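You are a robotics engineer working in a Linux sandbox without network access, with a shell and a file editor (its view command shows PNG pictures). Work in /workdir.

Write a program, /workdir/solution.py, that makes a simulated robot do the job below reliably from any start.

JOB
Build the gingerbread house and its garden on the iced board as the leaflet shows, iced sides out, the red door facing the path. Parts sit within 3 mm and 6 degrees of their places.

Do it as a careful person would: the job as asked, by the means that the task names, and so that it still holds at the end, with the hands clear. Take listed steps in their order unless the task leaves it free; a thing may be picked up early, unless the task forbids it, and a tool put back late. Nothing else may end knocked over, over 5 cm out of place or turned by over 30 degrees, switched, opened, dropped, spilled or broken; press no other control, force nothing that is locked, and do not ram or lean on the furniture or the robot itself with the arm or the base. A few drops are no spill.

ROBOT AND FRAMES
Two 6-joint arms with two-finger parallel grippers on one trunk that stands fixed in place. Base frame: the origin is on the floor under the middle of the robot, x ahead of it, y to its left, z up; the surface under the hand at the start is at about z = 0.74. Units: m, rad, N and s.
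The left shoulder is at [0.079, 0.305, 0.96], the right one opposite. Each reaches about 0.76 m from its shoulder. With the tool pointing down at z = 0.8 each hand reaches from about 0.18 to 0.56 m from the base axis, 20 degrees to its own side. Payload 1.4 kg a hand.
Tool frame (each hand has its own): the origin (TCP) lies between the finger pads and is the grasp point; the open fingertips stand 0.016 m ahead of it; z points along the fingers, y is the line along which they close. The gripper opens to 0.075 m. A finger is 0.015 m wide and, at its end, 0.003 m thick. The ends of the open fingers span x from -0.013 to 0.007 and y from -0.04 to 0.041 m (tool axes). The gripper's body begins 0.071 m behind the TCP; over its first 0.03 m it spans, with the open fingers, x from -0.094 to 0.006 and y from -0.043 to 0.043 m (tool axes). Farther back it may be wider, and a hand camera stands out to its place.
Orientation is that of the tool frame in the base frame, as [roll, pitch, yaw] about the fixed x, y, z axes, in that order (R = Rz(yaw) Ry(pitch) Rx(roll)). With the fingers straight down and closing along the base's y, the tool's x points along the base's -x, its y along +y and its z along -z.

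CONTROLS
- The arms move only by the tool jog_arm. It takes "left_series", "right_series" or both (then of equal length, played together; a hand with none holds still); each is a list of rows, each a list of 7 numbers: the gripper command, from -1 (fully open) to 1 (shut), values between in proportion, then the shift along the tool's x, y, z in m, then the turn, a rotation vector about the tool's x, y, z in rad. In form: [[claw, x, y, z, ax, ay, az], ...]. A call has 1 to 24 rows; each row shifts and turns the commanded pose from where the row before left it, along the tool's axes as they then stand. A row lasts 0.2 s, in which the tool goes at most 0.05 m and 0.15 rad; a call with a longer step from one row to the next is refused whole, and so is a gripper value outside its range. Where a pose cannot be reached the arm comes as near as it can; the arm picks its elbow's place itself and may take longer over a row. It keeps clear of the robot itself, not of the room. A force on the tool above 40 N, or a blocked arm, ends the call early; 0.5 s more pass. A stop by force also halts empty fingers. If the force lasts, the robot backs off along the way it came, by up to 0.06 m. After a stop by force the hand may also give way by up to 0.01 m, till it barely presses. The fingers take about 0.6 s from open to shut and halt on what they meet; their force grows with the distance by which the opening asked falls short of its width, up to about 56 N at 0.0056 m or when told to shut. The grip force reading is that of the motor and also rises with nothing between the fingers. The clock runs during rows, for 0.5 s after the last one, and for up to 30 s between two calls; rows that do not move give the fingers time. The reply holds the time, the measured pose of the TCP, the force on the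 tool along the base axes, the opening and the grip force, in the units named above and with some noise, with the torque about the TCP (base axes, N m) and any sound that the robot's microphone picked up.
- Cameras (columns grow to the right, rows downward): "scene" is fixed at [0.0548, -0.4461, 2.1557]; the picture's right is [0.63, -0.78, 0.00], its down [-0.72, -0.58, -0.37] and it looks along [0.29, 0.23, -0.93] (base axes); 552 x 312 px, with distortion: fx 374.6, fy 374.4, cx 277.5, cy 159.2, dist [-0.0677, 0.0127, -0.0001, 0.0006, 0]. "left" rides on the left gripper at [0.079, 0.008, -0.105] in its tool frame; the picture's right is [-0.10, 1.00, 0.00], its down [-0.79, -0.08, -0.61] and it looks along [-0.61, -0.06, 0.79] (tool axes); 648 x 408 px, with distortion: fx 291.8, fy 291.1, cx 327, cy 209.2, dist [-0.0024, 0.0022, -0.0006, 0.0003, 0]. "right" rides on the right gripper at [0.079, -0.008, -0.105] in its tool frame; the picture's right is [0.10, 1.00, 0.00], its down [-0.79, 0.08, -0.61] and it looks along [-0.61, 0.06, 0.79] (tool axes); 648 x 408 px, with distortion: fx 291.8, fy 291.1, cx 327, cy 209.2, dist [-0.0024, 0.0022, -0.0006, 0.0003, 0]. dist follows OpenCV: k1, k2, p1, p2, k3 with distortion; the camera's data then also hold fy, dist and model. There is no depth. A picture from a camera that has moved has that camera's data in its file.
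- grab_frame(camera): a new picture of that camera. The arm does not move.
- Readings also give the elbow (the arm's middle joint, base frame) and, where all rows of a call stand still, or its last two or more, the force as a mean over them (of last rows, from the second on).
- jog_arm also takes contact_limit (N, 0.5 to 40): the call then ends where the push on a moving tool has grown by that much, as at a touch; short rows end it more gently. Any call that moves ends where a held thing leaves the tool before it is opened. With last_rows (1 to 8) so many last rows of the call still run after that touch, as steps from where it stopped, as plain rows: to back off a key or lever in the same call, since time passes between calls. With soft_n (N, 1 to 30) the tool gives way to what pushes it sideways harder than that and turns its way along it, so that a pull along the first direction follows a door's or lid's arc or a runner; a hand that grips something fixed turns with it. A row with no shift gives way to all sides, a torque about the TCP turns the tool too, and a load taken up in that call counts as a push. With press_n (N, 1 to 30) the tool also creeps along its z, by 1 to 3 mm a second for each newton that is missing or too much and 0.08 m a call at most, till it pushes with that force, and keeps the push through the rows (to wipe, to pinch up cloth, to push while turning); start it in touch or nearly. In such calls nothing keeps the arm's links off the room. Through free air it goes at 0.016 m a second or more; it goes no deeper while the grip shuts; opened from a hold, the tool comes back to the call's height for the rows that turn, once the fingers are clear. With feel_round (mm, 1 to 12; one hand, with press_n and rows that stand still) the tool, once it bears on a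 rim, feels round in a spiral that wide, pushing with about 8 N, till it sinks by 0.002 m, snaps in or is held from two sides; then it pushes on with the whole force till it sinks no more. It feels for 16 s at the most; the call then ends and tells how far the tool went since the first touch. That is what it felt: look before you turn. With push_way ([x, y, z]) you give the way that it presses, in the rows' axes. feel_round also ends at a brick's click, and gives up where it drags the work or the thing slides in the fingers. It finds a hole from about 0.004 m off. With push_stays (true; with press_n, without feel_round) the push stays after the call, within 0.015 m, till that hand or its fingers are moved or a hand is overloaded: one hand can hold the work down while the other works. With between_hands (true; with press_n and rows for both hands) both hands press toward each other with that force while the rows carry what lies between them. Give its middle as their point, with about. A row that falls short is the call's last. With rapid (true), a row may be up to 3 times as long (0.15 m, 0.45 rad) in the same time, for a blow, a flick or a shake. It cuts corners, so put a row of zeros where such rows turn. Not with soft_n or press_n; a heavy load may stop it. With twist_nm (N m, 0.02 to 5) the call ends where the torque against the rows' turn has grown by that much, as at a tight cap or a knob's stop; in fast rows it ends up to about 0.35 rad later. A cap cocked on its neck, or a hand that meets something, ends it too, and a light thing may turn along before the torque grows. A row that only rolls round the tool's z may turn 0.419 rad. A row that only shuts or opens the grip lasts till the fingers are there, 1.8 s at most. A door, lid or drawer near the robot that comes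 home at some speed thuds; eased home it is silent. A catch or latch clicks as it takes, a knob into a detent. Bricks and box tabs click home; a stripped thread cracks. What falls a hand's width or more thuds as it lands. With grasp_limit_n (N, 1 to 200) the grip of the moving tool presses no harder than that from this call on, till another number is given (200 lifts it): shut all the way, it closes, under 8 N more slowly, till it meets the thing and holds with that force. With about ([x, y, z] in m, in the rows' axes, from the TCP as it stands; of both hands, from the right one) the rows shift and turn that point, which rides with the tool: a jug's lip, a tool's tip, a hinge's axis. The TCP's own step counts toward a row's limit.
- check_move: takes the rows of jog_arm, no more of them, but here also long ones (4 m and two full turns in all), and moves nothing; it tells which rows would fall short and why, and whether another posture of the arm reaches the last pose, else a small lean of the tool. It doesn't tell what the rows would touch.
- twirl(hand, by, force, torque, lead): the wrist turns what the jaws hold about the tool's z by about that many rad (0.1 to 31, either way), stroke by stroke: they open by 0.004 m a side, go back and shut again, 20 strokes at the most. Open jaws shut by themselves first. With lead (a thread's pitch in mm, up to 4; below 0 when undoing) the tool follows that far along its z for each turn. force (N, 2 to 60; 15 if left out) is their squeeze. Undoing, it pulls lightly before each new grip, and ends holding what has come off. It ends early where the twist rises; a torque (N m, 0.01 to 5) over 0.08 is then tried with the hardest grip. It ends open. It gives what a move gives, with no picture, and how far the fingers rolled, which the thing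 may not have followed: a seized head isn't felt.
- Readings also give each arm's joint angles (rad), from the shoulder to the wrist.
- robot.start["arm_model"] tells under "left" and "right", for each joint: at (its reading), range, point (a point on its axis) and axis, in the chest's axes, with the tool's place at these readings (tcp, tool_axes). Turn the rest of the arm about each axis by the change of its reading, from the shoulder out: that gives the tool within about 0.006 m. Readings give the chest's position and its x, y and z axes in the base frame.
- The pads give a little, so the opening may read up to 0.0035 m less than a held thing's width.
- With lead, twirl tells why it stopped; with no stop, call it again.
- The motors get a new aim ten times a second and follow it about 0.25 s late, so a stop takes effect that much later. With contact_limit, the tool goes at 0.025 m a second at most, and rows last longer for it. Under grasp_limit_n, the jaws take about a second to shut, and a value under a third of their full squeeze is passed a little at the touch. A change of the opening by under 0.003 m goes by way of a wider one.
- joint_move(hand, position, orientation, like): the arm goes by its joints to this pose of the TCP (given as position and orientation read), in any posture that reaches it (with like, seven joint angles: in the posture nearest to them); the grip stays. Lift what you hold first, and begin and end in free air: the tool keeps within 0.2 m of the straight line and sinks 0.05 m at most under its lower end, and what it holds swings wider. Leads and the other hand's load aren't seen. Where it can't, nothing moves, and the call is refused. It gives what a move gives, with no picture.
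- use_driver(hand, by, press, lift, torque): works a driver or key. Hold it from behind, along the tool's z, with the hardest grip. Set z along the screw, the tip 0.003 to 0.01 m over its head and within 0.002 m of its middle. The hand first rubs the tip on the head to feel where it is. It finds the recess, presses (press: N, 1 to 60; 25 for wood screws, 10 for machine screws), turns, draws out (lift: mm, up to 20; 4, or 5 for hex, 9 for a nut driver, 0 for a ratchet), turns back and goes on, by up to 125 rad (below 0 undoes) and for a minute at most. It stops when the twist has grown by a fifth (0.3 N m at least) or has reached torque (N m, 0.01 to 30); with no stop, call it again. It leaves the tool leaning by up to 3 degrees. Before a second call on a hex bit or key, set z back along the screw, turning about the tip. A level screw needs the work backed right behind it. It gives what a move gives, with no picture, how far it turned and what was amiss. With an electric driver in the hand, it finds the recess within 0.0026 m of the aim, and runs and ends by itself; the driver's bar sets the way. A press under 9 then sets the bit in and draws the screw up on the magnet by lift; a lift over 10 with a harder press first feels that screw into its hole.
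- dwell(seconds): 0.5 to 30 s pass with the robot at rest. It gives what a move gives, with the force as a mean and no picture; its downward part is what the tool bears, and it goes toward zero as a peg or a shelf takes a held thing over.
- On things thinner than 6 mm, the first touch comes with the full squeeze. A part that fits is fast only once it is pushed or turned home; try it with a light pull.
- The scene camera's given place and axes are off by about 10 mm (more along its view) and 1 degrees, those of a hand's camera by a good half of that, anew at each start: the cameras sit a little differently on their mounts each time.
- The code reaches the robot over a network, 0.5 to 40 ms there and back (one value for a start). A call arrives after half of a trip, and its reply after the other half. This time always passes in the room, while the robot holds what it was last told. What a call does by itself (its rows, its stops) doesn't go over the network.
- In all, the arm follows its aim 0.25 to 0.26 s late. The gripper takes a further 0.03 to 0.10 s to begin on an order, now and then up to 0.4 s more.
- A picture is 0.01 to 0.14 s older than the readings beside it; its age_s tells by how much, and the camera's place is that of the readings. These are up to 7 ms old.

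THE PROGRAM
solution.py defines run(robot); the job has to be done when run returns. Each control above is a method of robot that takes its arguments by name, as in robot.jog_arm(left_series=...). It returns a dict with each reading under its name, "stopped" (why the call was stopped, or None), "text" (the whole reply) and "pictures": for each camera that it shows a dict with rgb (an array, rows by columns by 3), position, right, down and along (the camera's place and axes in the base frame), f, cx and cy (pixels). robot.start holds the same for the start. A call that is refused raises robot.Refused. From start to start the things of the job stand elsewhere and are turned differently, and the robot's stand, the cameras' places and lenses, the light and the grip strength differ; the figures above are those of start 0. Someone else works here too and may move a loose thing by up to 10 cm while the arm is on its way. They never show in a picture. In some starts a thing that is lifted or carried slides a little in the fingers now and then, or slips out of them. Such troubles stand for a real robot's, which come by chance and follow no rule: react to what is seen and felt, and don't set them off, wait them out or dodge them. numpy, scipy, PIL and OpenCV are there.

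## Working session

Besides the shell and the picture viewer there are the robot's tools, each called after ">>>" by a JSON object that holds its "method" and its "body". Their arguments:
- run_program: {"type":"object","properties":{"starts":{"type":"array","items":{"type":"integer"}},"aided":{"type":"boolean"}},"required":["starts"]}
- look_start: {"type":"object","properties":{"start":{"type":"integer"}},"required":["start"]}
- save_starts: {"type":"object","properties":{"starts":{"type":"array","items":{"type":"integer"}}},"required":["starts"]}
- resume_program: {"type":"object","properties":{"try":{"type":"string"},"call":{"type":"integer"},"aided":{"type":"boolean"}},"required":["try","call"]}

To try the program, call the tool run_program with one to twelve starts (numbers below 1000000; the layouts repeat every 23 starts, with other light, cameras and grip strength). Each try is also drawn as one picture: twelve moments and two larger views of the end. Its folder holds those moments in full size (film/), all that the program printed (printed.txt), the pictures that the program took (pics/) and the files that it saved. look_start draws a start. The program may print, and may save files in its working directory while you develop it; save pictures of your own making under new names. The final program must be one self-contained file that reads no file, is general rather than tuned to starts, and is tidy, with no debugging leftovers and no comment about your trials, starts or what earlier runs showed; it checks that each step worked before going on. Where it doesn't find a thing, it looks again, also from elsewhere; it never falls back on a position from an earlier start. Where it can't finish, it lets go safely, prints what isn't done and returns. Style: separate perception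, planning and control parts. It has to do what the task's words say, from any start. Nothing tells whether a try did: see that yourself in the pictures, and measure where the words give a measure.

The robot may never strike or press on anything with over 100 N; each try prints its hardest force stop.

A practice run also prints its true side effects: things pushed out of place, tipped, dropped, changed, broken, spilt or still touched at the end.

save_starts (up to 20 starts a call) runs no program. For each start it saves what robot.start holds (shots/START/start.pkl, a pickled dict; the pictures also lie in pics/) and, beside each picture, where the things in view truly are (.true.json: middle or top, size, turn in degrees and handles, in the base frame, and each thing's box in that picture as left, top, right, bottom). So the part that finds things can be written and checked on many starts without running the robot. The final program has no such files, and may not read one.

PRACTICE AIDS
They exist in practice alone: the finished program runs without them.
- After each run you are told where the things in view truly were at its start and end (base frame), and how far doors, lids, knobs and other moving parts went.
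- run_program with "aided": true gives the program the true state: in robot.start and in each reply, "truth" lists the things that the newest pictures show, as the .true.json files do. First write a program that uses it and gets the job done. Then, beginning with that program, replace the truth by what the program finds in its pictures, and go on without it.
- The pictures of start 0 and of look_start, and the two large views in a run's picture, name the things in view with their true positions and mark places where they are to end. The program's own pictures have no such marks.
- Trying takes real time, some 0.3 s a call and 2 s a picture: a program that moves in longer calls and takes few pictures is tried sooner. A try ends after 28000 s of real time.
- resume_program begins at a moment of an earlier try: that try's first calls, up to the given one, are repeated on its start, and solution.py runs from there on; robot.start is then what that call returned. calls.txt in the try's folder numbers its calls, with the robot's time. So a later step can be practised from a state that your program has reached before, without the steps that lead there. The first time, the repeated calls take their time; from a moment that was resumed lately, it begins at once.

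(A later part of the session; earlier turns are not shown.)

```bash
cd /workdir && wc -l src/*.py && cat src/80_task.py
```

```text
   158 src/10_geometry.py
   216 src/20_shape.py
   334 src/30_kit.py
   602 src/40_vision.py
   197 src/50_arm.py
   230 src/55_world.py
   323 src/60_plan.py
   156 src/62_paths.py
   145 src/70_motion.py
   552 src/80_task.py
  2913 total


# ============================================================================
# The task
# ============================================================================

PADS = np.array([(0, 0, 0.012), (0.007, 0, -0.02), (-0.03, 0, -0.02)])
NUDGED = np.array([0.002, 0.002, 0, 0, 0, 0.01])
SHOVED = np.array([0.012, 0.012, 0, 0, 0, 0.12])
HOOK = np.array([0.02, 0, 0.052])
SHIFTED = 0.008  # a thing that is found this far off calls for a new plan
SETBACK = 2.5    # and so does a step that turns out this much costlier
PROBES = [0.0004 * np.sqrt(max(k - 2, 0)) * np.array([np.cos(2.4 * k), np.sin(2.4 * k)]) for k in range(18)]


class Seating:
    """How a held piece stands to the pose in which it is to be let go; in the axes of the support."""

    def __init__(self, arm, place, pose):
        self.arm, self.piece, self.place, self.pose = arm, arm.held, place, pose
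        self.planned = pose @ inverse(arm.held.local)
        self.cameras = [arm]

    def tool(self, height, aside=0.0):
        """The tool pose for this height along the way in; a round piece keeps the roll it has."""
        roll = offset(self.pose, self.planned @ self.piece.local)[3] if self.piece.name == "stick" else 0.0
        return (self.place.support.pose @ shifts(self.place.way * height + aside)
                @ self.pose @ turn(x=roll) @ inverse(self.piece.local))

    def misses(self):
        joints = JOINTS[self.piece.name]
        return apply(inverse(self.place.support.pose) @ self.piece.pose, joints) - apply(self.pose, joints)

    def height(self):
        return (self.misses() @ self.place.way).mean()

    def sideways(self):
        return self.misses().mean(axis=0) - self.place.way * self.height()


class Builder:
    def __init__(self, robot):
        self.start = robot.start
        self.world = World(robot.start)
        self.eyes = Eyes(robot, self.world)
        self.planner = Planner(self.world)
        self.drives = {arm: Drive(robot, self.world, arm) for arm in self.world.arms}
        self.poor_posts = []
        self.attempts = collections.Counter()
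        self.origins = {rack: np.eye(4) for rack in self.world.racks}  # where it stood, in its own frame

    # Getting about

    def go(self, arm, posture):
        """Take the arm to a posture; the other one makes way if it must."""
        world, other = self.world, self.world.other(arm)
        in_the_way = arm.boxes(posture).gap(other.boxes(), 0.07) < 0.07 and not other.held
        path = None if in_the_way else find_path(world, arm, posture)
        if path is None:
            aside = find_path(world, other, REST)
            if aside is not None:
                self.drives[other].travel(aside)
            path = find_path(world, arm, posture)
        if path is None:
            raise Stuck("no free way for the %s arm" % arm.name)
        self.drives[arm].travel(path)

    def tour(self, spot, distance, arms=None):
        """Yield one view of a spot after another, each from somewhere else."""
        world = self.world
        for arm in arms or sorted(world.arms, key=lambda arm: -arm.side * spot[1]):
            for posture in overviews(world, arm, spot, distance) if arm.held is None else ():
                with contextlib.suppress(Stuck):
                    self.go(arm, posture)
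                    if arm.opening < 0.06:
                        self.drives[arm].jaws(FULL_OPENING)
                    yield self.eyes.view(arm)

    # Finding things

    def survey(self):
        """Find the board, the racks and the leaflet, and learn how the arms err."""
        world, eyes = self.world, self.eyes
        overhead = View(self.start["pictures"]["scene"], world.overhead, [])
        for body in [world.board] + world.racks + [world.leaflet]:
            eyes.find(overhead, body)
        for arm in world.arms:
            eyes.calibrate(arm, arm.sight)
        for arm in world.arms[::-1]:
            self.locate(world.board, [arm])
            for rack in world.racks:
                if rack in world.unknown or rack.pose[1, 3] * arm.side > 0:
                    self.locate(rack)
            self.go(arm, REST)
        if world.leaflet in world.unknown:
            eyes.find(eyes.view(), world.leaflet)

    def locate(self, body, arms=None):
        """Measure the board or a rack with a hand's camera; if it is not there, search for it."""
        world, eyes, members = self.world, self.eyes, self.world.on(body)
        if body not in world.unknown:
            for view in itertools.islice(self.tour(body.middle, 0.3, arms), 2):
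                if eyes.match([view], members, members, ROUGH, 0.6, 80) or eyes.find(view, body):
                    return
        for arm in world.arms:
            self.go(arm, REST)
        spots = [(0.5, y, TABLE_Z) for y in (0, 0.33, -0.33)]
        if eyes.find(eyes.view(), body):
            spots.insert(0, body.middle)
        for spot in spots:
            for view in itertools.islice(self.tour(np.array(spot), 0.33), 2):
                if eyes.find(view, body):
                    return
        raise Stuck("the %s is nowhere to be seen" % body.name)

    def search(self, piece):
        """Find a piece that has fallen or been moved."""
        world, eyes = self.world, self.eyes
        below = np.r_[piece.middle[:2], TABLE_Z]
        for spot in [below] + [np.array((0.45, y, TABLE_Z)) for y in (0, 0.33, -0.33)]:
            for view in itertools.islice(self.tour(spot, 0.28), 3):
                standing_ = [body for body in world.things() if body is not world.leaflet]
                eyes.match([view], standing_, standing_, NORMAL)
                if eyes.find_stray([view], piece):
                    return
        raise Stuck("the %s is nowhere to be seen" % piece.name)

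    def sees(self, arm, body, stages, share=0.5):
        """Measure a thing that is to be handled, along with what it stands on and what else stands there."""
        world, support = self.world, body.parent or body
        members = world.on(support)
        if support in world.racks:
            world.belief.loosen(support, NUDGED)
        return self.eyes.match([self.eyes.view(arm)], members, members, stages, share)

    def watch(self, arm, others, tools):
        """Post the free hand where it sees the arm's piece at the last of these tool poses."""
        world, piece, watcher = self.world, arm.held, self.world.other(arm)
        keep_out = Boxes.join([arm.boxes()] + [arm.boxes(arm.solve(tool)) for tool in tools])
        spots = np.array([*JOINTS[piece.name]] + [HOOK] * (piece.name == "cane"))
        with arm.supposed(arm.solve(tools[-1])):
            postures = viewpoint(world, watcher, piece, others, spots, keep_out,
                                 0.1 * sharpness(world, arm, piece, others), self.poor_posts)
        for posture in postures[:8]:
            path = find_path(world, watcher, posture)
            if path is not None:
                self.drives[watcher].travel(path)
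                if watcher.opening < 0.06:
                    self.drives[watcher].jaws(FULL_OPENING)
                return [arm, watcher]
        return [arm]

    def track(self, piece, cameras, others, stages):
        return self.eyes.track([self.eyes.view(arm) for arm in cameras], piece, others, stages)

    def confirm(self, piece, cameras, others):
        """Make sure how a piece sits in the fingers after it was carried."""
        if not self.track(piece, cameras, others, NORMAL):
            raise Stuck("the %s cannot be made out in the fingers" % piece.name)

    # Taking and passing

    def close_in(self, arm, body, grasp, look):
        """From the stand-off, bring the open fingers round a thing."""
        drive = self.drives[arm]
        if not look(NORMAL):
            raise Stuck("the %s hand does not see the %s" % (arm.name, body.name))
        drive.settle(body.pose @ grasp.poses @ shift(z=-STAND_OFF), PADS, 0.002, 2)
        drive.glide(body.pose @ grasp.poses @ shift(z=-0.003))
        if not look(FINE) or drive.settle(body.pose @ grasp.poses, PADS, 0.0012, 5) > 0.004:
            drive.draw_back()
            raise Stuck("the %s hand does not get round the %s" % (arm.name, body.name))

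    def reach_for(self, arm, body, grasp):
        """Bring the open fingers round a thing where it stands; returns False if it is found to have moved."""
        world, drive, support = self.world, self.drives[arm], body.parent or body
        planned = body.pose @ grasp.poses
        self.go(arm, look_out(world, arm, planned @ shift(z=-STAND_OFF), support))
        drive.prepare(grasp.openings)
        if not self.sees(arm, body, NORMAL, 0.58) and support in world.racks:
            self.locate(support)
            drive.prepare(grasp.openings)
        if misfit(planned, body.pose @ grasp.poses, PADS) > SHIFTED:
            return False
        self.go(arm, arm.solve(body.pose @ grasp.poses @ shift(z=-STAND_OFF)))
        self.close_in(arm, body, grasp, lambda stages: self.sees(arm, body, stages))
        return True

    def grip(self, arm, piece, grasp):
        """Close the fingers, which centres the piece between them."""
        drive = self.drives[arm]
        if not drive.pinch(grasp.widths):
            drive.jaws(grasp.openings)
            self.world.jostle(piece, IN_HAND, arm.tool.pose)
            drive.draw_back()
            raise Stuck("the %s hand missed the %s" % (arm.name, piece.name))
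        aside = offset(grasp.poses, inverse(piece.pose) @ arm.tool.pose) * (1, 0, 1, 0, 1, 0)
        piece.parent, piece.local = arm.tool, inverse(grasp.poses @ nudge(aside))
        arm.held, arm.width = piece, float(grasp.widths)
        self.world.jostle(piece, IN_HAND, arm.tool.pose)

    def let_go(self, arm):
        drive, arm.held = self.drives[arm], None
        drive.jaws(opening_to_leave(self.world, arm))
        drive.draw_back()

    def take(self, arm, piece, grasp):
        """Draw a piece out of where it stands; if it sticks, leave it there for another try."""
        world, drive, way_out = self.world, self.drives[arm], self.planner.way_out(piece)
        if not self.reach_for(arm, piece, grasp):
            return
        support, world.stands[piece], gripped = piece.parent, piece.pose, arm.tool.pose
        self.grip(arm, piece, grasp)
        if drive.push(shifts(way_out * 0.015 / norm(way_out)) @ gripped, 0.007) < 0.7:
            drive.glide(gripped, pace=0.004, free=False)
            piece.attach(support)
            piece.put(world.stands[piece])
            self.let_go(arm)
            raise Stuck("the %s sticks" % piece.name)
        lifted = shifts(way_out) @ gripped
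        drive.glide(lifted, pace=0.006, free=False)
        drive.settle(lifted, PADS, 0.006, 2)

    def hand_over(self, giver, grasp):
        piece, taker = giver.held, self.world.other(giver)
        fingers = taker.fingers + giver.fingers
        postures = self.planner.meeting(giver, grasp)
        if not postures:
            raise Stuck("the hands cannot meet")
        self.go(giver, postures[0])
        planned = present_grasp(giver)
        self.confirm(piece, self.watch(giver, giver.fingers, [giver.tool.pose])[-1:], fingers)

        def still_fits():
            return (self.planner.passing_cost(giver, present_grasp(giver), grasp)
                    < self.planner.passing_cost(giver, planned, grasp) + SETBACK)

        def look(stages):
            return (self.track(piece, [taker, giver], fingers, stages) or stages is FINE) and still_fits()

        if not still_fits():
            return
        self.drives[taker].prepare(grasp.openings)
        self.go(taker, taker.solve(piece.pose @ grasp.poses @ shift(z=-STAND_OFF - 0.01)))
        self.close_in(taker, piece, grasp, look)
        self.grip(taker, piece, grasp)
        self.let_go(giver)

    # Sliding the racks

    def shove(self, rack, goal):
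        """Slide a rack over the table with open fingers, and note where it belongs."""
        world, (cost, arm, hold) = self.world, self.planner.shove(rack, goal)
        self.attempts[rack] += 1
        if not np.isfinite(cost):
            raise Stuck("no way to slide the %s" % rack.name)
        move = offset(rack.pose, goal)
        if not self.reach_for(arm, rack, hold):
            return
        drive, start = self.drives[arm], rack.pose
        touch = until_touch(start @ hold.poses, arm.opening, np.sign(move[1]) * start[:3, 1],
                            Boxes.join([body.boxes() for body in world.on(rack)]))
        drive.glide(touch, pace=0.004)
        rack.move(move * drive.push(start @ nudge(move) @ inverse(start) @ touch, 0.012))
        world.belief.loosen(rack, SHOVED)
        drive.glide(rack.pose @ hold.poses, pace=0.004, free=False)
        drive.draw_back()
        self.locate(rack)
        self.origins[rack] = inverse(rack.pose) @ start @ self.origins[rack]

    def draw_near(self, pieces):
        """Draw a rack nearer if none of these pieces is within easy reach; tell whether it was tried."""
        rack = pieces[0].parent
        if rack in self.world.racks and self.attempts[rack] < 3 and min(map(self.planner.reach_cost, pieces)) > 1.5:
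            goal = self.planner.nearer_pose(rack)
            if goal is not None:
                self.shove(rack, goal)
                return True
        return False

    def displaced(self, rack):
        move = offset(np.eye(4), self.origins[rack])
        return norm(move[:3]) > 0.025 or norm(move[3:]) > 15 * DEG

    # Putting in place

    def post_watch(self, seating, *heights):
        tools = [seating.tool(0) @ shift(z=-STAND_OFF)] + [seating.tool(height) for height in heights]
        seating.cameras = self.watch(seating.arm, self.world.on(seating.place.support), tools)

    def measure(self, seating):
        if seating.place.kind in HOUSE:
            self.world.sway()
        self.track(seating.piece, seating.cameras, self.world.on(seating.place.support), FINE)
        self.note("seen", seating.misses())

    def insert(self, arm, place):
        """Put the held piece in its place, unless it turns out to sit too badly in the fingers."""
        world, drive = self.world, self.drives[arm]
        costs, poses = self.planner.leaves(arm, arm.held, place, present_grasp(arm), GRACE)
        seating = Seating(arm, place, poses[0])

        def still_fits():
            return self.planner.leaves(arm, arm.held, place, present_grasp(arm), GRACE)[0][0] <= costs[0] + SETBACK

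        hovers = np.array([seating.tool(place.depth + gap) for gap in (0.04, 0.03, 0.02, 0.012)])
        if misfit(arm.tool.pose, hovers[-1], PADS) > 0.03:
            hovers = arm.solve(hovers)
            merits = np.minimum(margin(hovers), 0.05) + np.minimum(arm.boxes(hovers).gap(world.obstacles()), 0.005)
            self.go(arm, hovers[merits.argmax()])
        self.post_watch(seating, 0, place.mouth)
        self.confirm(arm.held, seating.cameras, world.on(place.support))
        if not still_fits():
            return
        drive.glide(seating.tool(seating.height()), seating.tool(place.mouth + HOVER + 0.002), pace=0.006)
        self.measure(seating)
        if self.lower(seating, still_fits):
            self.centre(seating)
            return self.release(seating)
        self.back_out(seating, place.depth + 2 * HOVER - seating.height())
        if still_fits():
            raise Stuck("the %s does not go in" % place.name)

    def lower(self, seating, still_fits):
        """Try the piece lightly, again and again, until it sinks in; tell whether it did."""
        place, drive = seating.place, self.drives[seating.arm]
        aside, blocks = np.zeros(3), 0
        while blocks < len(PROBES) and still_fits():
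            level = seating.height()
            probe = (PROBES[blocks] + (0, self.world.swayed(place))) @ [np.cross((0, 1, 0), place.way), (0, 1, 0)]
            aim = max(min(level, place.mouth + 0.004) - 0.011, 0.0 if place.drop else -0.003)
            drive.glide(seating.tool(level, aside + probe), seating.tool(aim, aside + probe), pace=0.004, free=False)
            self.note("peck", seating.misses())
            if seating.height() < 0.003 or seating.height() > aim + 0.0045 and blocks % 2:
                self.measure(seating)
            if seating.height() < 0.0016 + 0.0001 * blocks + 0.2 * place.drop:
                return True
            if seating.height() > aim + 0.0045:
                blocks += 1
                aside = np.clip(aside - 0.5 * (seating.sideways() - probe), -0.002, 0.002)
                self.back_out(seating, HOVER)
            else:
                aside = 0 * aside
        return False

    def back_out(self, seating, by):
        way = seating.place.support.pose[:3, :3] @ seating.place.way
        self.drives[seating.arm].glide(shifts(0.004 * way) @ seating.arm.tool.pose,
                                       seating.tool(seating.height() + by), pace=0.007)

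    def centre(self, seating):
        """Shift a piece that has room to all sides to the middle of its place."""
        drive = self.drives[seating.arm]
        for step in range(5 if seating.place.loose else 0):
            if norm(seating.sideways()) < 0.001:
                break
            if step:
                drive.press_on(seating.tool(seating.height()))
            else:
                drive.glide(seating.tool(0), pace=0.003, free=False)
            self.measure(seating)

    def stand_up(self, arm, place):
        """Push a leaning piece upright between open fingers, so that it drops into its slot."""
        drive = self.drives[arm]
        for opening, lean, tilt in ((0.015, 6 * DEG, 2 * DEG), (0.027, 0, 7 * DEG)):
            drive.jaws(opening)
            goal = righting(arm, place, lean, tilt)
            drive.glide(goal, pace=0.003, free=False)
            drive.settle(goal, PADS[:1], 0.0012, 3)

    def release(self, seating):
        world, piece, place = self.world, seating.piece, seating.place.upright
        sunk = -place.way * (place.drop + seating.height()) * bool(place.drop)
        piece.attach(place.support)
        piece.local = shifts(sunk) @ piece.local if place is seating.place else place.pose
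        world.jostle(piece, 2 * SEATED)
        place.piece, seating.arm.held = piece, None
        if place is not seating.place:
            self.stand_up(seating.arm, place)
        self.let_go(seating.arm)
        if place.support is world.board:
            shares = self.eyes.review([self.eyes.view(arm) for arm in seating.cameras])
            self.note("placed", place.miss(piece)[None])
            if piece not in shares or min(shares.values()) < 0.4 or any(map(self.is_crooked, world.places)):
                self.inspect()

    def adjust(self, place):
        """Set a piece true that is down in its place, without lifting it."""
        world, piece = self.world, place.piece
        self.attempts[place] += 1
        arm, grasps = min(((arm, self.planner.takes(arm, piece, np.zeros(3), GRACE)) for arm in world.arms),
                          key=lambda choice: choice[1].costs.min())
        grasp = grasps[grasps.costs.argmin()]
        if grasp.costs < 12 and self.reach_for(arm, piece, grasp):
            self.grip(arm, piece, grasp)
            poses, held = place.poses(), inverse(place.support.pose) @ piece.pose
            seating = Seating(arm, place, poses[np.abs(poses - held).sum(axis=(1, 2)).argmin()])
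            try:
                self.post_watch(seating, 0)
                self.measure(seating)
                self.drives[arm].glide(seating.tool(0), pace=0.003, free=False)
                self.measure(seating)
                self.centre(seating)
            finally:
                self.release(seating)

    def note(self, word, misses):
        pass

    # Checking

    def is_crooked(self, place):
        return (place.piece is not None and self.attempts[place] < 3
                and not place.holds(place.piece, 0.0024 if place.loose else 0.003))

    def inspect(self):
        """Look the work over from both sides, and free each place whose piece is not in it."""
        world, best = self.world, {}
        for arm in world.arms:
            for view in itertools.islice(self.tour(world.board.middle + (0, 0, 0.04), 0.24, [arm]), 1):
                for piece, share in self.eyes.review([view]).items():
                    best[piece] = max(best.get(piece, 0), share)
            self.go(arm, REST)
        for piece, share in best.items():
            if share < 0.35:
                world.lose(piece)
            else:
                world.claim(piece)

    # The order of things

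    def free_pieces(self, place):
        """The pieces that could fill a place; strays come first."""
        world = self.world
        placed = [other.piece for other in world.places]
        free = [piece for piece in world.pieces if piece.name == place.kind and piece not in placed]
        return [piece for piece in free if piece.parent not in world.racks] or free

    def plan(self, place):
        """The cheapest route for a piece to this place, from where things are now."""
        world, planner = self.world, self.planner
        for arm in world.arms:
            if arm.held:
                return planner.route(arm.held, place, [(arm, present_grasp(arm))])
        return min((planner.route(piece, place, planner.first_holds(piece)) for piece in self.free_pieces(place)),
                   key=lambda route: route.cost)

    def advance(self, place):
        """Do the next thing that brings a piece nearer to this place."""
        if not self.held() and self.draw_near(self.free_pieces(place)):
            return
        route = self.route = self.plan(place)
        if not np.isfinite(route.cost):
            raise Stuck("no way to bring the %s to its place" % place.name)
        arm, grasp = route.holds[0]
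        try:
            if arm.held is None:
                self.take(arm, route.piece, grasp)
            elif len(route.holds) > 1:
                grasp = route.holds[1][1]
                self.hand_over(arm, grasp)
            else:
                self.insert(arm, route.place)
        except Stuck:
            self.planner.shun(route.piece, grasp)
            raise

    def recover(self):
        """After a mishap, settle which hand holds what; the free one is to watch from elsewhere."""
        world = self.world
        for arm in world.arms:
            self.drives[arm].regain()
            piece, other = arm.held, world.other(arm)
            if piece and arm.squeeze < HOLDING:
                arm.held = None
                if other.held is piece:
                    piece.attach(other.tool)
                else:
                    world.lose(piece)
        for arm in world.arms:
            if arm.held and arm.held.parent is not arm.tool:
                self.let_go(arm)
            elif arm.held:
                self.poor_posts.append(world.other(arm).camera.pose[:3, 3])

    def held(self):
        return next((arm.held for arm in self.world.arms if arm.held), None)

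    def next_place(self):
        """The first place, in the leaflet's order, that there is work to do for."""
        held = self.held()
        return next((place for place in self.world.places if (
            place.piece is None and place.kind == held.name if held else
            place.piece is None or self.is_crooked(place))), None)

    def step(self, place):
        """Do the next thing for a place; with none left, look whether all is well."""
        world = self.world
        missing = [body for body in [world.board] + world.racks + world.pieces if body in world.unknown]
        if missing:
            (self.search if missing[0] in world.pieces else self.locate)(missing[0])
        elif place is None:
            self.inspect()
            return self.next_place() is None
        elif place.piece is None:
            self.advance(place)
        else:
            self.adjust(place)
        return False

    def build(self):
        mishaps = collections.Counter()
        with contextlib.suppress(Stuck):
            self.survey()
        for _ in range(150):
            place = self.next_place()
            try:
                if self.step(place):
                    return
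            except Stuck as mishap:
                print("Trying again: %s." % mishap)
                mishaps[place] += 1
                with contextlib.suppress(Stuck):
                    self.recover()
                if mishaps[place] > 7:
                    return

    def tidy_up(self):
        """Put back what is still in a hand and the racks that were drawn near, and take both hands clear."""
        for _ in range(8):
            with contextlib.suppress(Stuck):
                self.recover()
                if self.held():
                    self.advance(self.world.homes[self.held()])
                for rack in self.world.racks:
                    if not self.held() and self.displaced(rack):
                        self.shove(rack, rack.pose @ self.origins[rack])
        for arm in self.world.arms:
            with contextlib.suppress(Stuck):
                self.go(arm, REST)

    def undone(self):
        return [place.name for place in self.world.places if place.piece is None or not place.holds(place.piece)]


def run(robot):
    builder = Builder(robot)
    builder.build()
    builder.tidy_up()
    undone = builder.undone()
    print("Not done: %s." % ", ".join(undone) if undone else "The house and its garden are built.")
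```

```bash
cd /workdir && cat src/60_plan.py src/62_paths.py
```

```text
# ============================================================================
# Planning: grasps, handovers, paths and points of view
# ============================================================================

STAND_OFF = 0.045     # a grasp is approached from this far back along the fingers
SPARE = 0.014         # by this much the fingers open wider than what they take
LEEWAY = 0.007        # and by this much when they let go
LIFT = 0.025          # a piece is drawn this far out of its rack
MEETING_POINTS = [(0.36, 0, 0.93), (0.3, 0, 0.96), (0.4, 0, 1.0), (0.35, 0.1, 0.97), (0.35, -0.1, 0.97)]
GRACE = 0.002         # a plan keeps this much room in reserve for the grasp to turn out differently
HOVER = 0.006         # the gap over its place at which a piece is lined up


class Grasps:
    """Tool poses in a piece's frame, with the widths gripped and a cost for each."""

    def __init__(self, poses, widths, costs):
        self.poses, self.widths, self.costs = map(np.asarray, (poses, widths, costs))
        self.openings = np.minimum(self.widths + SPARE, FULL_OPENING)

    def __getitem__(self, index):
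        return Grasps(self.poses[index], self.widths[index], self.costs[index])

    def __len__(self):
        return len(self.costs)

    def plus(self, costs):
        return Grasps(self.poses, self.widths, self.costs + costs)

    def likeness(self, pose):
        apart = (self.poses - pose)[:, :3, 1:] / (1, 0.4, 0.02)
        return np.exp(-np.sum(apart ** 2, axis=(1, 2)))

    def best(self, count):
        """The cheapest ones, thinned out so that they differ."""
        rank, chosen = self.costs.copy(), []
        while len(chosen) < count and np.isfinite(rank).any():
            chosen.append(rank.argmin())
            rank += self.likeness(self.poses[chosen[-1]])
            rank[chosen[-1]] = np.inf
        return self[np.array(chosen, int)]


def present_grasp(arm):
    return Grasps([inverse(arm.held.local)], [arm.width], [0.0])


def both_ways(tip, closing, along, width, cost):
    """The two tool poses that put the fingertips at a point, given in millimetres."""
    return [(frame((tip - 14.5 * along) * MM, np.c_[np.cross(y, along), y, along]), width * MM, cost)
            for y in (closing, -closing)]


def pinches(shape):
    """Grasps on a biscuit's two faces, from every side."""
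    mask = np.zeros((500, 500), np.uint8)
    cv2.fillPoly(mask, [np.rint(loop + 250).astype(np.int32) for loop in shape.loops], 1)
    z, x = np.argwhere(mask).mean(axis=0) - 250
    middle, grasps = np.array([x, 0, z]), []

    def inside(points):
        return mask[tuple(np.rint(points[..., [2, 0]].T + 250).astype(int))]

    for angle, aside in itertools.product(np.arange(0, 360, 15) * DEG, range(-63, 64, 7)):
        along = np.array([np.sin(angle), 0, -np.cos(angle)])
        side = np.cross((0, 1, 0), along)
        line = middle + aside * side + np.outer(np.arange(-90, 90), along)
        hits = inside(line)
        for depth in (9.5, 15, 22, 30) if hits.any() else ():
            tip = line[hits.argmax()] + depth * along
            pad = tip + np.array([a * side - b * along for a in range(-6, 7, 2) for b in range(1, 20, 2)])
            cover, after_slide = inside(pad).mean(), inside(pad + (0, 0, 15)).mean()
            if cover > 0.35 and inside(tip - 2 * along):
                cost = (5 * (1 - cover) ** 2 + 4 * (1 - after_slide) ** 4
                        + (norm(tip - 8 * along - middle) / 60) ** 2)
                grasps += both_ways(tip, np.array([0.0, 1, 0]), along, THICK, cost)
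    return grasps


def clasps(centre, closing, depth, cost):
    """Grasps across a cane at one spot, from all round the level line of closing."""
    ways = [rot(angle * DEG * np.array(closing)) @ (0, 0, 1) for angle in range(0, 360, 15)]
    return [grasp for along in ways for grasp in both_ways(centre + depth * along, np.array(closing), along, 7.7, cost)]


def nips():
    """Grasps across the stick, with the leading corner of the fingertips a little past its axis."""
    return [(turn(x=roll * DEG) @ at(x, 0, past, yaw) @ turn(y=-tilt * DEG) @ at(-7 * np.sign(tilt) - 1.5, 0, -14.5),
             10.8 * MM, (x / 36) ** 2 + 2.5 / past + (tilt / 90) ** 2)
            for x, roll, yaw, tilt, past in itertools.product(
                (-30, -15, 0, 15, 30), range(0, 360, 15), (0, 180), range(-45, 76, 15), (4, 6.5))]


def grasp_set(kind):
    """Biscuits are taken only by their faces; across their edges they break."""
    shape, grasps = SHAPES[kind], []
    if kind == "cane":
        for z, angle in itertools.product((12, 26, 40), np.arange(0, 180, 22.5) * DEG):
            grasps += clasps((0, 0, z), (np.sin(angle), np.cos(angle), 0.0), 9, 1.3)
        grasps += clasps((6, 0, 58), (0.0, 1.0, 0.0), 12, 0.2)
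    grasps = Grasps(*zip(*grasps or (nips() if kind == "stick" else pinches(shape))))
    return grasps[hand_boxes(grasps.poses, grasps.openings).gap(shape.boxes) > 0.0015]


def edge_pushes():
    """Tool poses, in a rack's frame, with both fingertips before its near side."""
    return Grasps(*zip(*[
        push for y, pitch in itertools.product((-88, -94), np.array((15, 22, 30)) * DEG) for push in both_ways(
            np.array([0, y, -9.0]), np.array([1.0, 0, 0]), np.array([0, np.sin(pitch), -np.cos(pitch)]), 46, 1 - pitch)]))


def until_touch(tool, opening, way, boxes):
    """The tool pose, shifted along a way, at which the fingers come up against these boxes."""
    tools = shifts(np.outer(np.arange(0, 0.03, 0.0005), way)) @ tool
    clear = finger_boxes(tools, opening).gap(boxes) > 0
    return tools[np.argmax(clear[:-1] & ~clear[1:])]


def penalty(value, least, ample):
    """A cost that is small for an ample value, and grows without bound towards the least."""
    return np.where(value > least, ((ample - least) / np.maximum(value - least, 1e-9)) ** 1.5 / 4, np.inf)


def posture_cost(arm, tools, grace=0.0):
    return penalty(margin(arm.solve(tools)) + 10 * grace, 0.0, 0.2)


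def station_cost(arm, piece, grasps, spare, rise, obstacles, grace=0.0):
    """The cost of taking or leaving a piece at a pose, by each grasp."""
    tools = piece @ grasps.poses
    above = rise * (1 + 0.025 / max(norm(rise), 0.001))
    stops = np.stack([tools, tools @ shift(z=-STAND_OFF), shifts(rise) @ tools, tools, shifts(above) @ tools])
    costs = posture_cost(arm, stops[:3], grace).max(axis=0)
    able = np.flatnonzero(costs < 20)
    costs[costs >= 20] = np.inf
    if len(able):
        openings = np.minimum(np.add.outer((spare, spare, 0, 0, 0), grasps.widths[able]), FULL_OPENING)
        gaps = arm.boxes(arm.solve(stops[:, able]), openings, load=False).gap(obstacles, 0.015)
        costs[able] += penalty(gaps.min(axis=0) + grace, 0.0, 0.006)
    return costs


def meeting_cost(first, second, grace=0.0):
    """For each pair of grasps, the cost of two hands holding one piece by them."""
    def room(tools, openings):
        return Boxes.join([hand_boxes(tools, openings), WAKE.boxes.at(tools)])

    costs = np.empty((len(first), len(second)))
    for i, (pose, opening) in enumerate(zip(first.poses, first.openings)):
        gaps = room(inverse(pose) @ second.poses, second.openings).gap(room(np.eye(4), opening), 0.025)
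        costs[i] = penalty(gaps + grace, 0.003, 0.016)
    return costs


class Route:
    """How a piece gets to its place: the hands in turn, each with its grasp."""

    def __init__(self, piece, place, cost=np.inf, holds=()):
        self.piece, self.place, self.cost, self.holds = piece, place, cost, holds


class Planner:
    HANDOVER = 4.0
    LEANING = 45.0
    STOPOVER = 3.0

    def __init__(self, world):
        self.world = world
        self.grasps = {kind: grasp_set(kind) for kind in SHAPES}

    def shun(self, piece, grasp):
        """Make grasps like one that failed less likely to be chosen."""
        grasps = self.grasps[piece.name]
        self.grasps[piece.name] = grasps.plus(2 * grasps.likeness(grasp.poses))

    def way_out(self, piece):
        """The shift that frees a piece from where it is."""
        for place in self.world.places:
            if piece.name == place.kind and norm(place.miss(piece)) < 0.015:
                return self.world.board.pose[:3, :3] @ place.way * max(place.depth + HOVER, LIFT)
        return np.array([0, 0, LIFT])

    def takes(self, arm, piece, rise, grace=0.0):
        """The piece's grasps, with the cost of taking it from where it is."""
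        grasps, obstacles = self.grasps[piece.name], self.world.obstacles([piece])
        return grasps.plus(station_cost(arm, piece.pose, grasps, SPARE, rise, obstacles, grace))

    def leaves(self, arm, piece, place, grasps, grace=0.0):
        """For each grasp, the cost of putting a piece in its place, and the pose it then has."""
        support, obstacles = place.support.pose, self.world.obstacles([piece])
        rise = support[:3, :3] @ place.way * (place.depth + HOVER)
        poses = place.poses()
        costs = np.array([station_cost(arm, support @ pose, grasps, LEEWAY, rise, obstacles, grace)
                          for pose in poses])
        return costs.min(axis=0) + self.LEANING * place.lean ** 2, poses[costs.argmin(axis=0)]

    def meeting_poses(self, piece, middle):
        """Poses of the piece in the free air before the board."""
        return shifts(middle) @ TURNINGS @ shifts(-piece.shape.middle)

    def handover_costs(self, piece, giver, given, taken):
        """For each pair of grasps, the cost of passing the piece from one to the other."""
        poses = self.meeting_poses(piece, (0.36, 0, 0.93))[:, None]
        giving = posture_cost(giver, poses @ given.poses).astype(np.float32)
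        taking = posture_cost(self.world.other(giver), poses @ taken.poses).astype(np.float32)
        postures = np.array([(column[:, None] + taking).min(axis=0) for column in giving.T])
        return self.HANDOVER + postures + meeting_cost(given, taken)

    def passing_cost(self, giver, given, grasp):
        """The cost of the other hand's coming to this grasp, with the giver standing as it does."""
        tools = giver.tool.pose @ inverse(given.poses[0]) @ grasp.poses @ np.array([np.eye(4), shift(z=-STAND_OFF)])
        return (meeting_cost(given, grasp[None], GRACE)[0, 0]
                + posture_cost(self.world.other(giver), tools, GRACE).max())

    def first_holds(self, piece):
        return [(arm, self.takes(arm, piece, self.way_out(piece))) for arm in self.world.arms]

    def route(self, piece, place, starts):
        """The cheapest route from any of the first holds, given as arms with their grasps.

        A cane may first be stood in a hole turned another way, and be taken up again from there."""
        world, grasps, places = self.world, self.grasps[piece.name], place.ways_in()
        routes = [self.direct(piece, way, starts) for way in places]
        if place.support is world.board and place.kind == "cane" and routes[0].cost > self.STOPOVER:
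            routes += [self.stopover(piece, place, starts, hole.turned(yaw * DEG)) for hole in world.places
                       if hole.kind == "cane" and hole.piece is None for yaw in (-50, -90, -130)]
        for count, way, (arm, first) in itertools.product((1, 2), places, starts):
            least = min(*(route.cost for route in routes), 200) - count * (self.HANDOVER + 1) - first.costs.min()
            if least > 0:
                last = grasps.plus(self.leaves(world.other(arm) if count == 1 else arm, piece, way, grasps)[0])
                if last.costs.min() < least:
                    stages = [first.best(60)] + [grasps.best(120)] * (count - 1) + [last.best(60)]
                    routes.append(self.relay(piece, way, arm, stages))
        return min(routes, key=lambda route: route.cost)

    def direct(self, piece, place, starts):
        """The cheapest route in one hand."""
        routes = [Route(piece, place)]
        for arm, first in starts:
            first = first[np.isfinite(first.costs)]
            if len(first):
                costs = first.costs + self.leaves(arm, piece, place, first, GRACE if arm.held else 0.0)[0]
                routes.append(Route(piece, place, costs.min(), [(arm, first[costs.argmin()])]))
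        return min(routes, key=lambda route: route.cost)

    def stopover(self, piece, place, starts, stop):
        """The route to a stop on the way, at the cost of going on from there too."""
        route = self.direct(piece, stop, starts)
        with piece.supposed(place.support.pose @ route.place.pose):
            route.cost += self.STOPOVER + self.direct(piece, place, self.first_holds(piece)).cost
        return route

    def relay(self, piece, place, arm, stages):
        """The cheapest chain of grasps, one from each stage, with the hands taking turns."""
        if not all(map(len, stages)):
            return Route(piece, place)
        costs, chains = stages[0].costs, [[(arm, grasp)] for grasp in stages[0]]
        for given, taken in zip(stages, stages[1:]):
            totals = costs[:, None] + self.handover_costs(piece, arm, given, taken) + taken.costs
            arm, costs = self.world.other(arm), totals.min(axis=0)
            chains = [chains[i] + [(arm, grasp)] for i, grasp in zip(totals.argmin(axis=0), taken)]
        return Route(piece, place, costs.min(), chains[costs.argmin()])

    def meeting(self, giver, grasp):
        """The giver's postures for passing its piece on to this grasp, best first."""
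        piece, taker = giver.held, self.world.other(giver)
        poses = np.concatenate([self.meeting_poses(piece, middle) for middle in MEETING_POINTS])
        giving, taking = poses @ inverse(piece.local), poses @ grasp.poses
        back = shift(z=-STAND_OFF)
        stops = [(giver, giving), (giver, giving @ back), (taker, taking), (taker, taking @ back)]
        costs = sum(posture_cost(arm, tools) for arm, tools in stops)
        costs += 0.1 * sum(np.abs(arm.solve(tools) - REST).sum(axis=1) for arm, tools in stops[::2])
        obstacles, choices = self.world.obstacles(), []
        for index in np.argsort(costs)[:40]:
            if np.isfinite(costs[index]):
                gives, takes = giver.solve(giving[index]), taker.solve(taking[index])
                room = min(arm.boxes(arm.solve(tools[index])).gap(obstacles) for arm, tools in stops)
                apart = min(giver.link_boxes(gives).gap(taker.boxes(takes)),
                            taker.link_boxes(takes).gap(giver.boxes(gives)))
                choices.append((costs[index] + penalty(min(room, apart), 0.015, 0.03), index))
        return [giver.solve(giving[index]) for cost, index in sorted(choices) if np.isfinite(cost)]

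    def reach_cost(self, piece):
        return min(grasps.costs.min() for _, grasps in self.first_holds(piece))

    def nearer_pose(self, rack):
        """Where a rack is best drawn to for its pieces to be within reach; None if it had better stay."""
        world = self.world
        others = Boxes.join([body.boxes() for body in world.things() if not body.rides_on(rack)])

        def cost(pose):
            with rack.supposed(pose):
                return sum(min(self.reach_cost(piece), 8) for piece in world.on(rack)[1:])

        best, least, room = None, cost(rack.pose) - 0.5, rack.boxes().gap(others, 0.025)
        for distance, aside in itertools.product((0.03, 0.05, 0.07, 0.09, 0.11), (-0.35, 0, 0.35)):
            pose = rack.pose @ shift(aside * distance, -distance)
            if rack.shape.boxes.at(pose).gap(others) >= room and cost(pose) + 12 * distance < least:
                best, least = pose, cost(pose) + 12 * distance
        return best

    def shove(self, rack, goal):
        """The hand and the tool pose, in the rack's frame, that slide it to a goal.

        It is pushed by its near side, and drawn by open fingers low round one of its biscuits."""
        world, move = self.world, offset(rack.pose, goal)[:3]
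        options = [(edge_pushes(), [])] if move[1] > 0 else []
        for piece in world.on(rack)[1:] if move[1] < 0 else ():
            grasps = self.grasps[piece.name]
            poses = piece.local @ grasps.poses
            tips = poses[:, :3] @ (0, 0, 0.0145, 1)
            costs = tips[:, 2] / 0.02 + np.abs(np.cross(tips, move)[:, 2]) / norm(move) / 0.02
            options += [(Grasps(poses, grasps.widths, costs), [piece])] * bool(piece.shape.loops)
        choices = []
        for arm, (holds, between_fingers) in itertools.product(world.arms, options):
            for pose in (rack.pose, goal):
                with rack.supposed(pose):
                    holds = holds.plus(station_cost(arm, pose, holds, SPARE, np.zeros(3),
                                                    world.obstacles(between_fingers)))
            choices.append((holds.costs.min(), arm, holds[holds.costs.argmin()]))
        return min(choices, key=lambda choice: choice[0], default=(np.inf, None, None))


class Stuck(Exception):
    """A step did not work out."""


REST = np.array([-0.25, -0.3, 1.5, 1.45, np.pi / 2, -0.25])
HAND_SPOTS = np.array([(0, 0, 0.03, 1), (0.09, 0, -0.11, 1), (-0.09, 0, -0.08, 1)])


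def detours(arm, joints):
    """Postures near the given one, from which the hand has more room."""
    tool = arm.frames(joints)[-1]
    inward = (arm.foot - tool)[:3, 3] * (1, 1, 0)
    up, back, inward = np.array([0, 0, 1.0]), -tool[:3, 2], inward / norm(inward)
    aside = np.cross(up, inward)
    steps = [0.04 * up, 0.04 * back, 0.09 * up, 0.09 * back, 0.06 * up + 0.03 * inward,
             0.13 * up + 0.07 * inward, 0.06 * up + 0.1 * inward, 0.07 * (up + back), 0.15 * up,
             0.07 * up + 0.04 * (inward + aside), 0.07 * up + 0.04 * (inward - aside)]
    postures = arm.solve(shifts(np.array(steps)) @ tool)
    return list(postures[margin(postures) > min(margin(joints) - 0.02, 0.03)])


def look_out(world, arm, tool, support):
    """A posture over a tool pose, high enough to miss these things even if they were moved."""
    top = max(apply(body.pose, body.shape.corners)[:, 2].max() for body in world.on(support))
    layer = Boxes(shift(0.5, 0, top - 0.2)[None], np.array([(0.6, 1.0, 0.2)]))
    joints = arm.solve(tool)
    postures = np.array([joints] + detours(arm, joints))
    moved = np.linalg.norm(arm.frames(postures)[-1][:, :3, 3] - tool[:3, 3], axis=1)
    merit = (np.minimum(arm.boxes(postures).gap(layer), 0.012) - 0.05 * moved
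             + np.minimum(arm.boxes(postures).gap(world.obstacles()), 0.015)
             + 0.1 * np.minimum(margin(postures), 0.05))
    return postures[merit.argmax()]


def joint_line(a, b, step):
    return np.linspace(a, b, int(np.abs(b - a).max() / step) + 2)


def find_path(world, arm, goal):
    """Postures to pass on the way to the goal, with as little time near things as can be; or None."""
    obstacles, ends = world.around(arm), np.array([arm.joints, goal])
    end_gaps, end_points = arm.boxes(ends).gap(obstacles), arm.frames(ends)[-1][:, :3, 3]
    leaving, arriving = ([tuple(posture) for posture in [end] + detours(arm, end)] for end in ends)
    halfways = [REST, (ends[0] + REST) / 2, (goal + REST) / 2] + [np.r_[end[0], REST[1:5], goal[5]] for end in ends]

    @functools.lru_cache(maxsize=None)
    def risk(a, b):
        line = joint_line(np.array(a), np.array(b), 0.035)
        gaps, tools = arm.boxes(line).gap(obstacles), arm.frames(line)[-1]
        travelled = np.linalg.norm(tools[:, None, :3, 3] - end_points, axis=2)
        wanted = np.minimum((end_gaps - 0.3 * np.abs(end_gaps) + 0.05 * travelled).min(axis=1), 0.008)
        if np.any(gaps < np.minimum(wanted, 0.003)):
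            return np.inf
        steps = np.linalg.norm(np.diff(tools[:, :3] @ HAND_SPOTS.T, axis=0), axis=1).max(axis=1)
        danger = np.exp(-np.maximum(gaps, 0) / 0.008) - np.exp(-5)
        return 60 * steps @ (danger[1:] + danger[:-1]) + 20 * np.any(gaps < wanted)

    trails = []
    for first, last, halfway in itertools.product(leaving, arriving, [None] + halfways):
        trail = [first, last] if halfway is None else [first, tuple(halfway), last]
        length = np.abs(np.diff([leaving[0]] + trail + [arriving[0]], axis=0)).max(axis=1)
        trails.append((risk(leaving[0], first) + risk(last, arriving[0]) + np.sum(length + 0.1 * (length > 0)), trail))
    least, best = np.inf, None
    for cost, trail in sorted(trails):
        if cost + 0.2 >= least:
            break
        for a, b in zip(trail, trail[1:]):
            cost += risk(a, b) if cost < least else 0
        if cost < least:
            least, best = cost, [np.array(posture) for posture in trail + [arriving[0]]]
    return best


def looking_at(arm, point, distances, off_centre):
    """Tool poses from which the hand's camera sees a point past the fingers."""
    draws = np.random.default_rng(0).uniform(-1, 1, (6, 4000))
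    azimuth, height, below, aside, roll = (np.array([0, 39, 11, 0, 0])[:, None] + draws[:5] * np.array(
        [180, 31, 0.5 * off_centre, off_centre, 60])[:, None]) * DEG
    distance = np.interp(draws[5], (-1, 1), distances)
    level = frame(rotation=[[0, 0, 1], [1, 0, 0], [0, 1, 0]])
    cameras = (shifts(point) @ turns(2, azimuth) @ turns(1, height) @ level
               @ shifts(np.outer(distance, (0, 0, -1))) @ turns(2, roll) @ turns(0, -below) @ turns(1, aside))
    return cameras @ inverse(arm.camera.local)


def overviews(world, arm, spot, distance, count=3):
    """Easy postures, high over the table, from which the hand sees a spot from different sides."""
    tools = looking_at(arm, spot, (distance, distance + 0.09), 8)
    postures = arm.solve(tools)
    eyes = (tools @ arm.camera.local)[:, :3, 3]
    rank = (0.3 * np.abs(postures - REST).sum(axis=1) - np.minimum(margin(postures), 0.4)
            + 3 * np.linalg.norm(eyes - spot, axis=1))
    rank[(tools[:, 2, 3] < 0.92) | (margin(postures) < 0.05)] = np.inf
    able = np.flatnonzero(np.isfinite(rank))
    if len(able):
        rank[able[arm.boxes(postures[able]).gap(world.obstacles()) < 0.02]] = np.inf
    chosen = []
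    while len(chosen) < count and np.isfinite(rank).any():
        chosen.append(rank.argmin())
        rank[np.linalg.norm(eyes - eyes[chosen[-1]], axis=1) < 0.12] = np.inf
    return list(postures[chosen])


def sharpness(world, arm, piece, reference):
    """What the arm's picture would tell of the piece's pose relative to the reference bodies."""
    edges = Edges(arm.sight.but(bodies=world.bodies()), [piece] + reference, 2)
    spreads = [np.linalg.inv(4 * edges.information(bodies, piece.pose) + np.diag(np.repeat(sigma, 3) ** -2.0))
               for bodies, sigma in (([piece], (0.01, 0.1)), (reference, (0.002, 0.005)))]
    return np.linalg.inv(spreads[0] + spreads[1] * bool(reference))


def viewpoint(world, arm, piece, reference, spots, keep_out, known, avoid):
    """Postures from which the arm sees where the given spots of a piece are, best first."""
    point = apply(piece.pose, spots.mean(axis=0))
    postures = np.r_[arm.joints[None], arm.solve(looking_at(arm, point, (0.16, 0.36), 22))]
    postures = postures[margin(postures) > 0.1]
    gaps = np.minimum(arm.boxes(postures).gap(world.obstacles()), arm.boxes(postures).gap(keep_out) - 0.01)
    postures = postures[gaps > 0.02]
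    eyes = (arm.frames(postures)[-1] @ arm.camera.local)[:, :3, 3]
    effort = 0.1 * np.abs(postures - arm.joints).max(axis=1) + 0.1 / margin(postures)
    effort[np.all(postures == arm.joints, axis=1)] = 0
    for eye in avoid:
        effort += 5 * (np.linalg.norm(eyes - eye, axis=1) < 0.07)
    levers = np.vstack([np.c_[np.eye(3), np.cross(np.eye(3), spot).T] for spot in spots])

    def blur(information):
        return np.sqrt(np.trace(levers @ np.linalg.inv(information) @ levers.T) / len(spots))

    rank, choices = effort + 4 * np.linalg.norm(eyes - point, axis=1), []
    for _ in range(min(36, len(postures))):
        index = rank.argmin()
        with arm.supposed(postures[index]):
            remaining = blur(known + sharpness(world, arm, piece, reference))
        if remaining < 0.85 * blur(known):
            choices.append((remaining * (1 + 0.4 * effort[index]), index))
        rank += 1.2 * np.exp(-np.sum((eyes - eyes[index]) ** 2, axis=1) / 0.05 ** 2)
    return [postures[index] for _, index in sorted(choices)]


def opening_to_leave(world, arm):
    """The opening at which the fingers are drawn back with the most room to all sides."""
    obstacles = world.around(arm)
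    openings = np.minimum(arm.width + np.array([LEEWAY, 0.01, 0.014, 0.018, 0.024, 0.03]), FULL_OPENING)
    tools = arm.tool.pose @ shifts(np.outer(np.linspace(0, STAND_OFF, 6), (0, 0, -1)))
    gaps = [finger_boxes(tools, opening).gap(obstacles, 0.012) for opening in openings]
    return openings[np.argmax(np.min(gaps, axis=1) + 0.3 * np.mean(gaps, axis=1))]


def righting(arm, place, lean, tilt):
    """The tool pose, tilted further back, at which the near finger holds a piece at this lean in its slot."""
    support, tip = place.support.pose, arm.tool.pose @ (0, 0, 0.0145, 1)
    tool = frame(tip[:3], rot(tilt * support[:3, 0])) @ shifts(-tip[:3]) @ arm.tool.pose
    piece = support @ (place.leaning(lean) if lean else place).pose
    return until_touch(tool, arm.opening, support[:3, 1], SHAPES[place.kind].boxes.at(piece))
```

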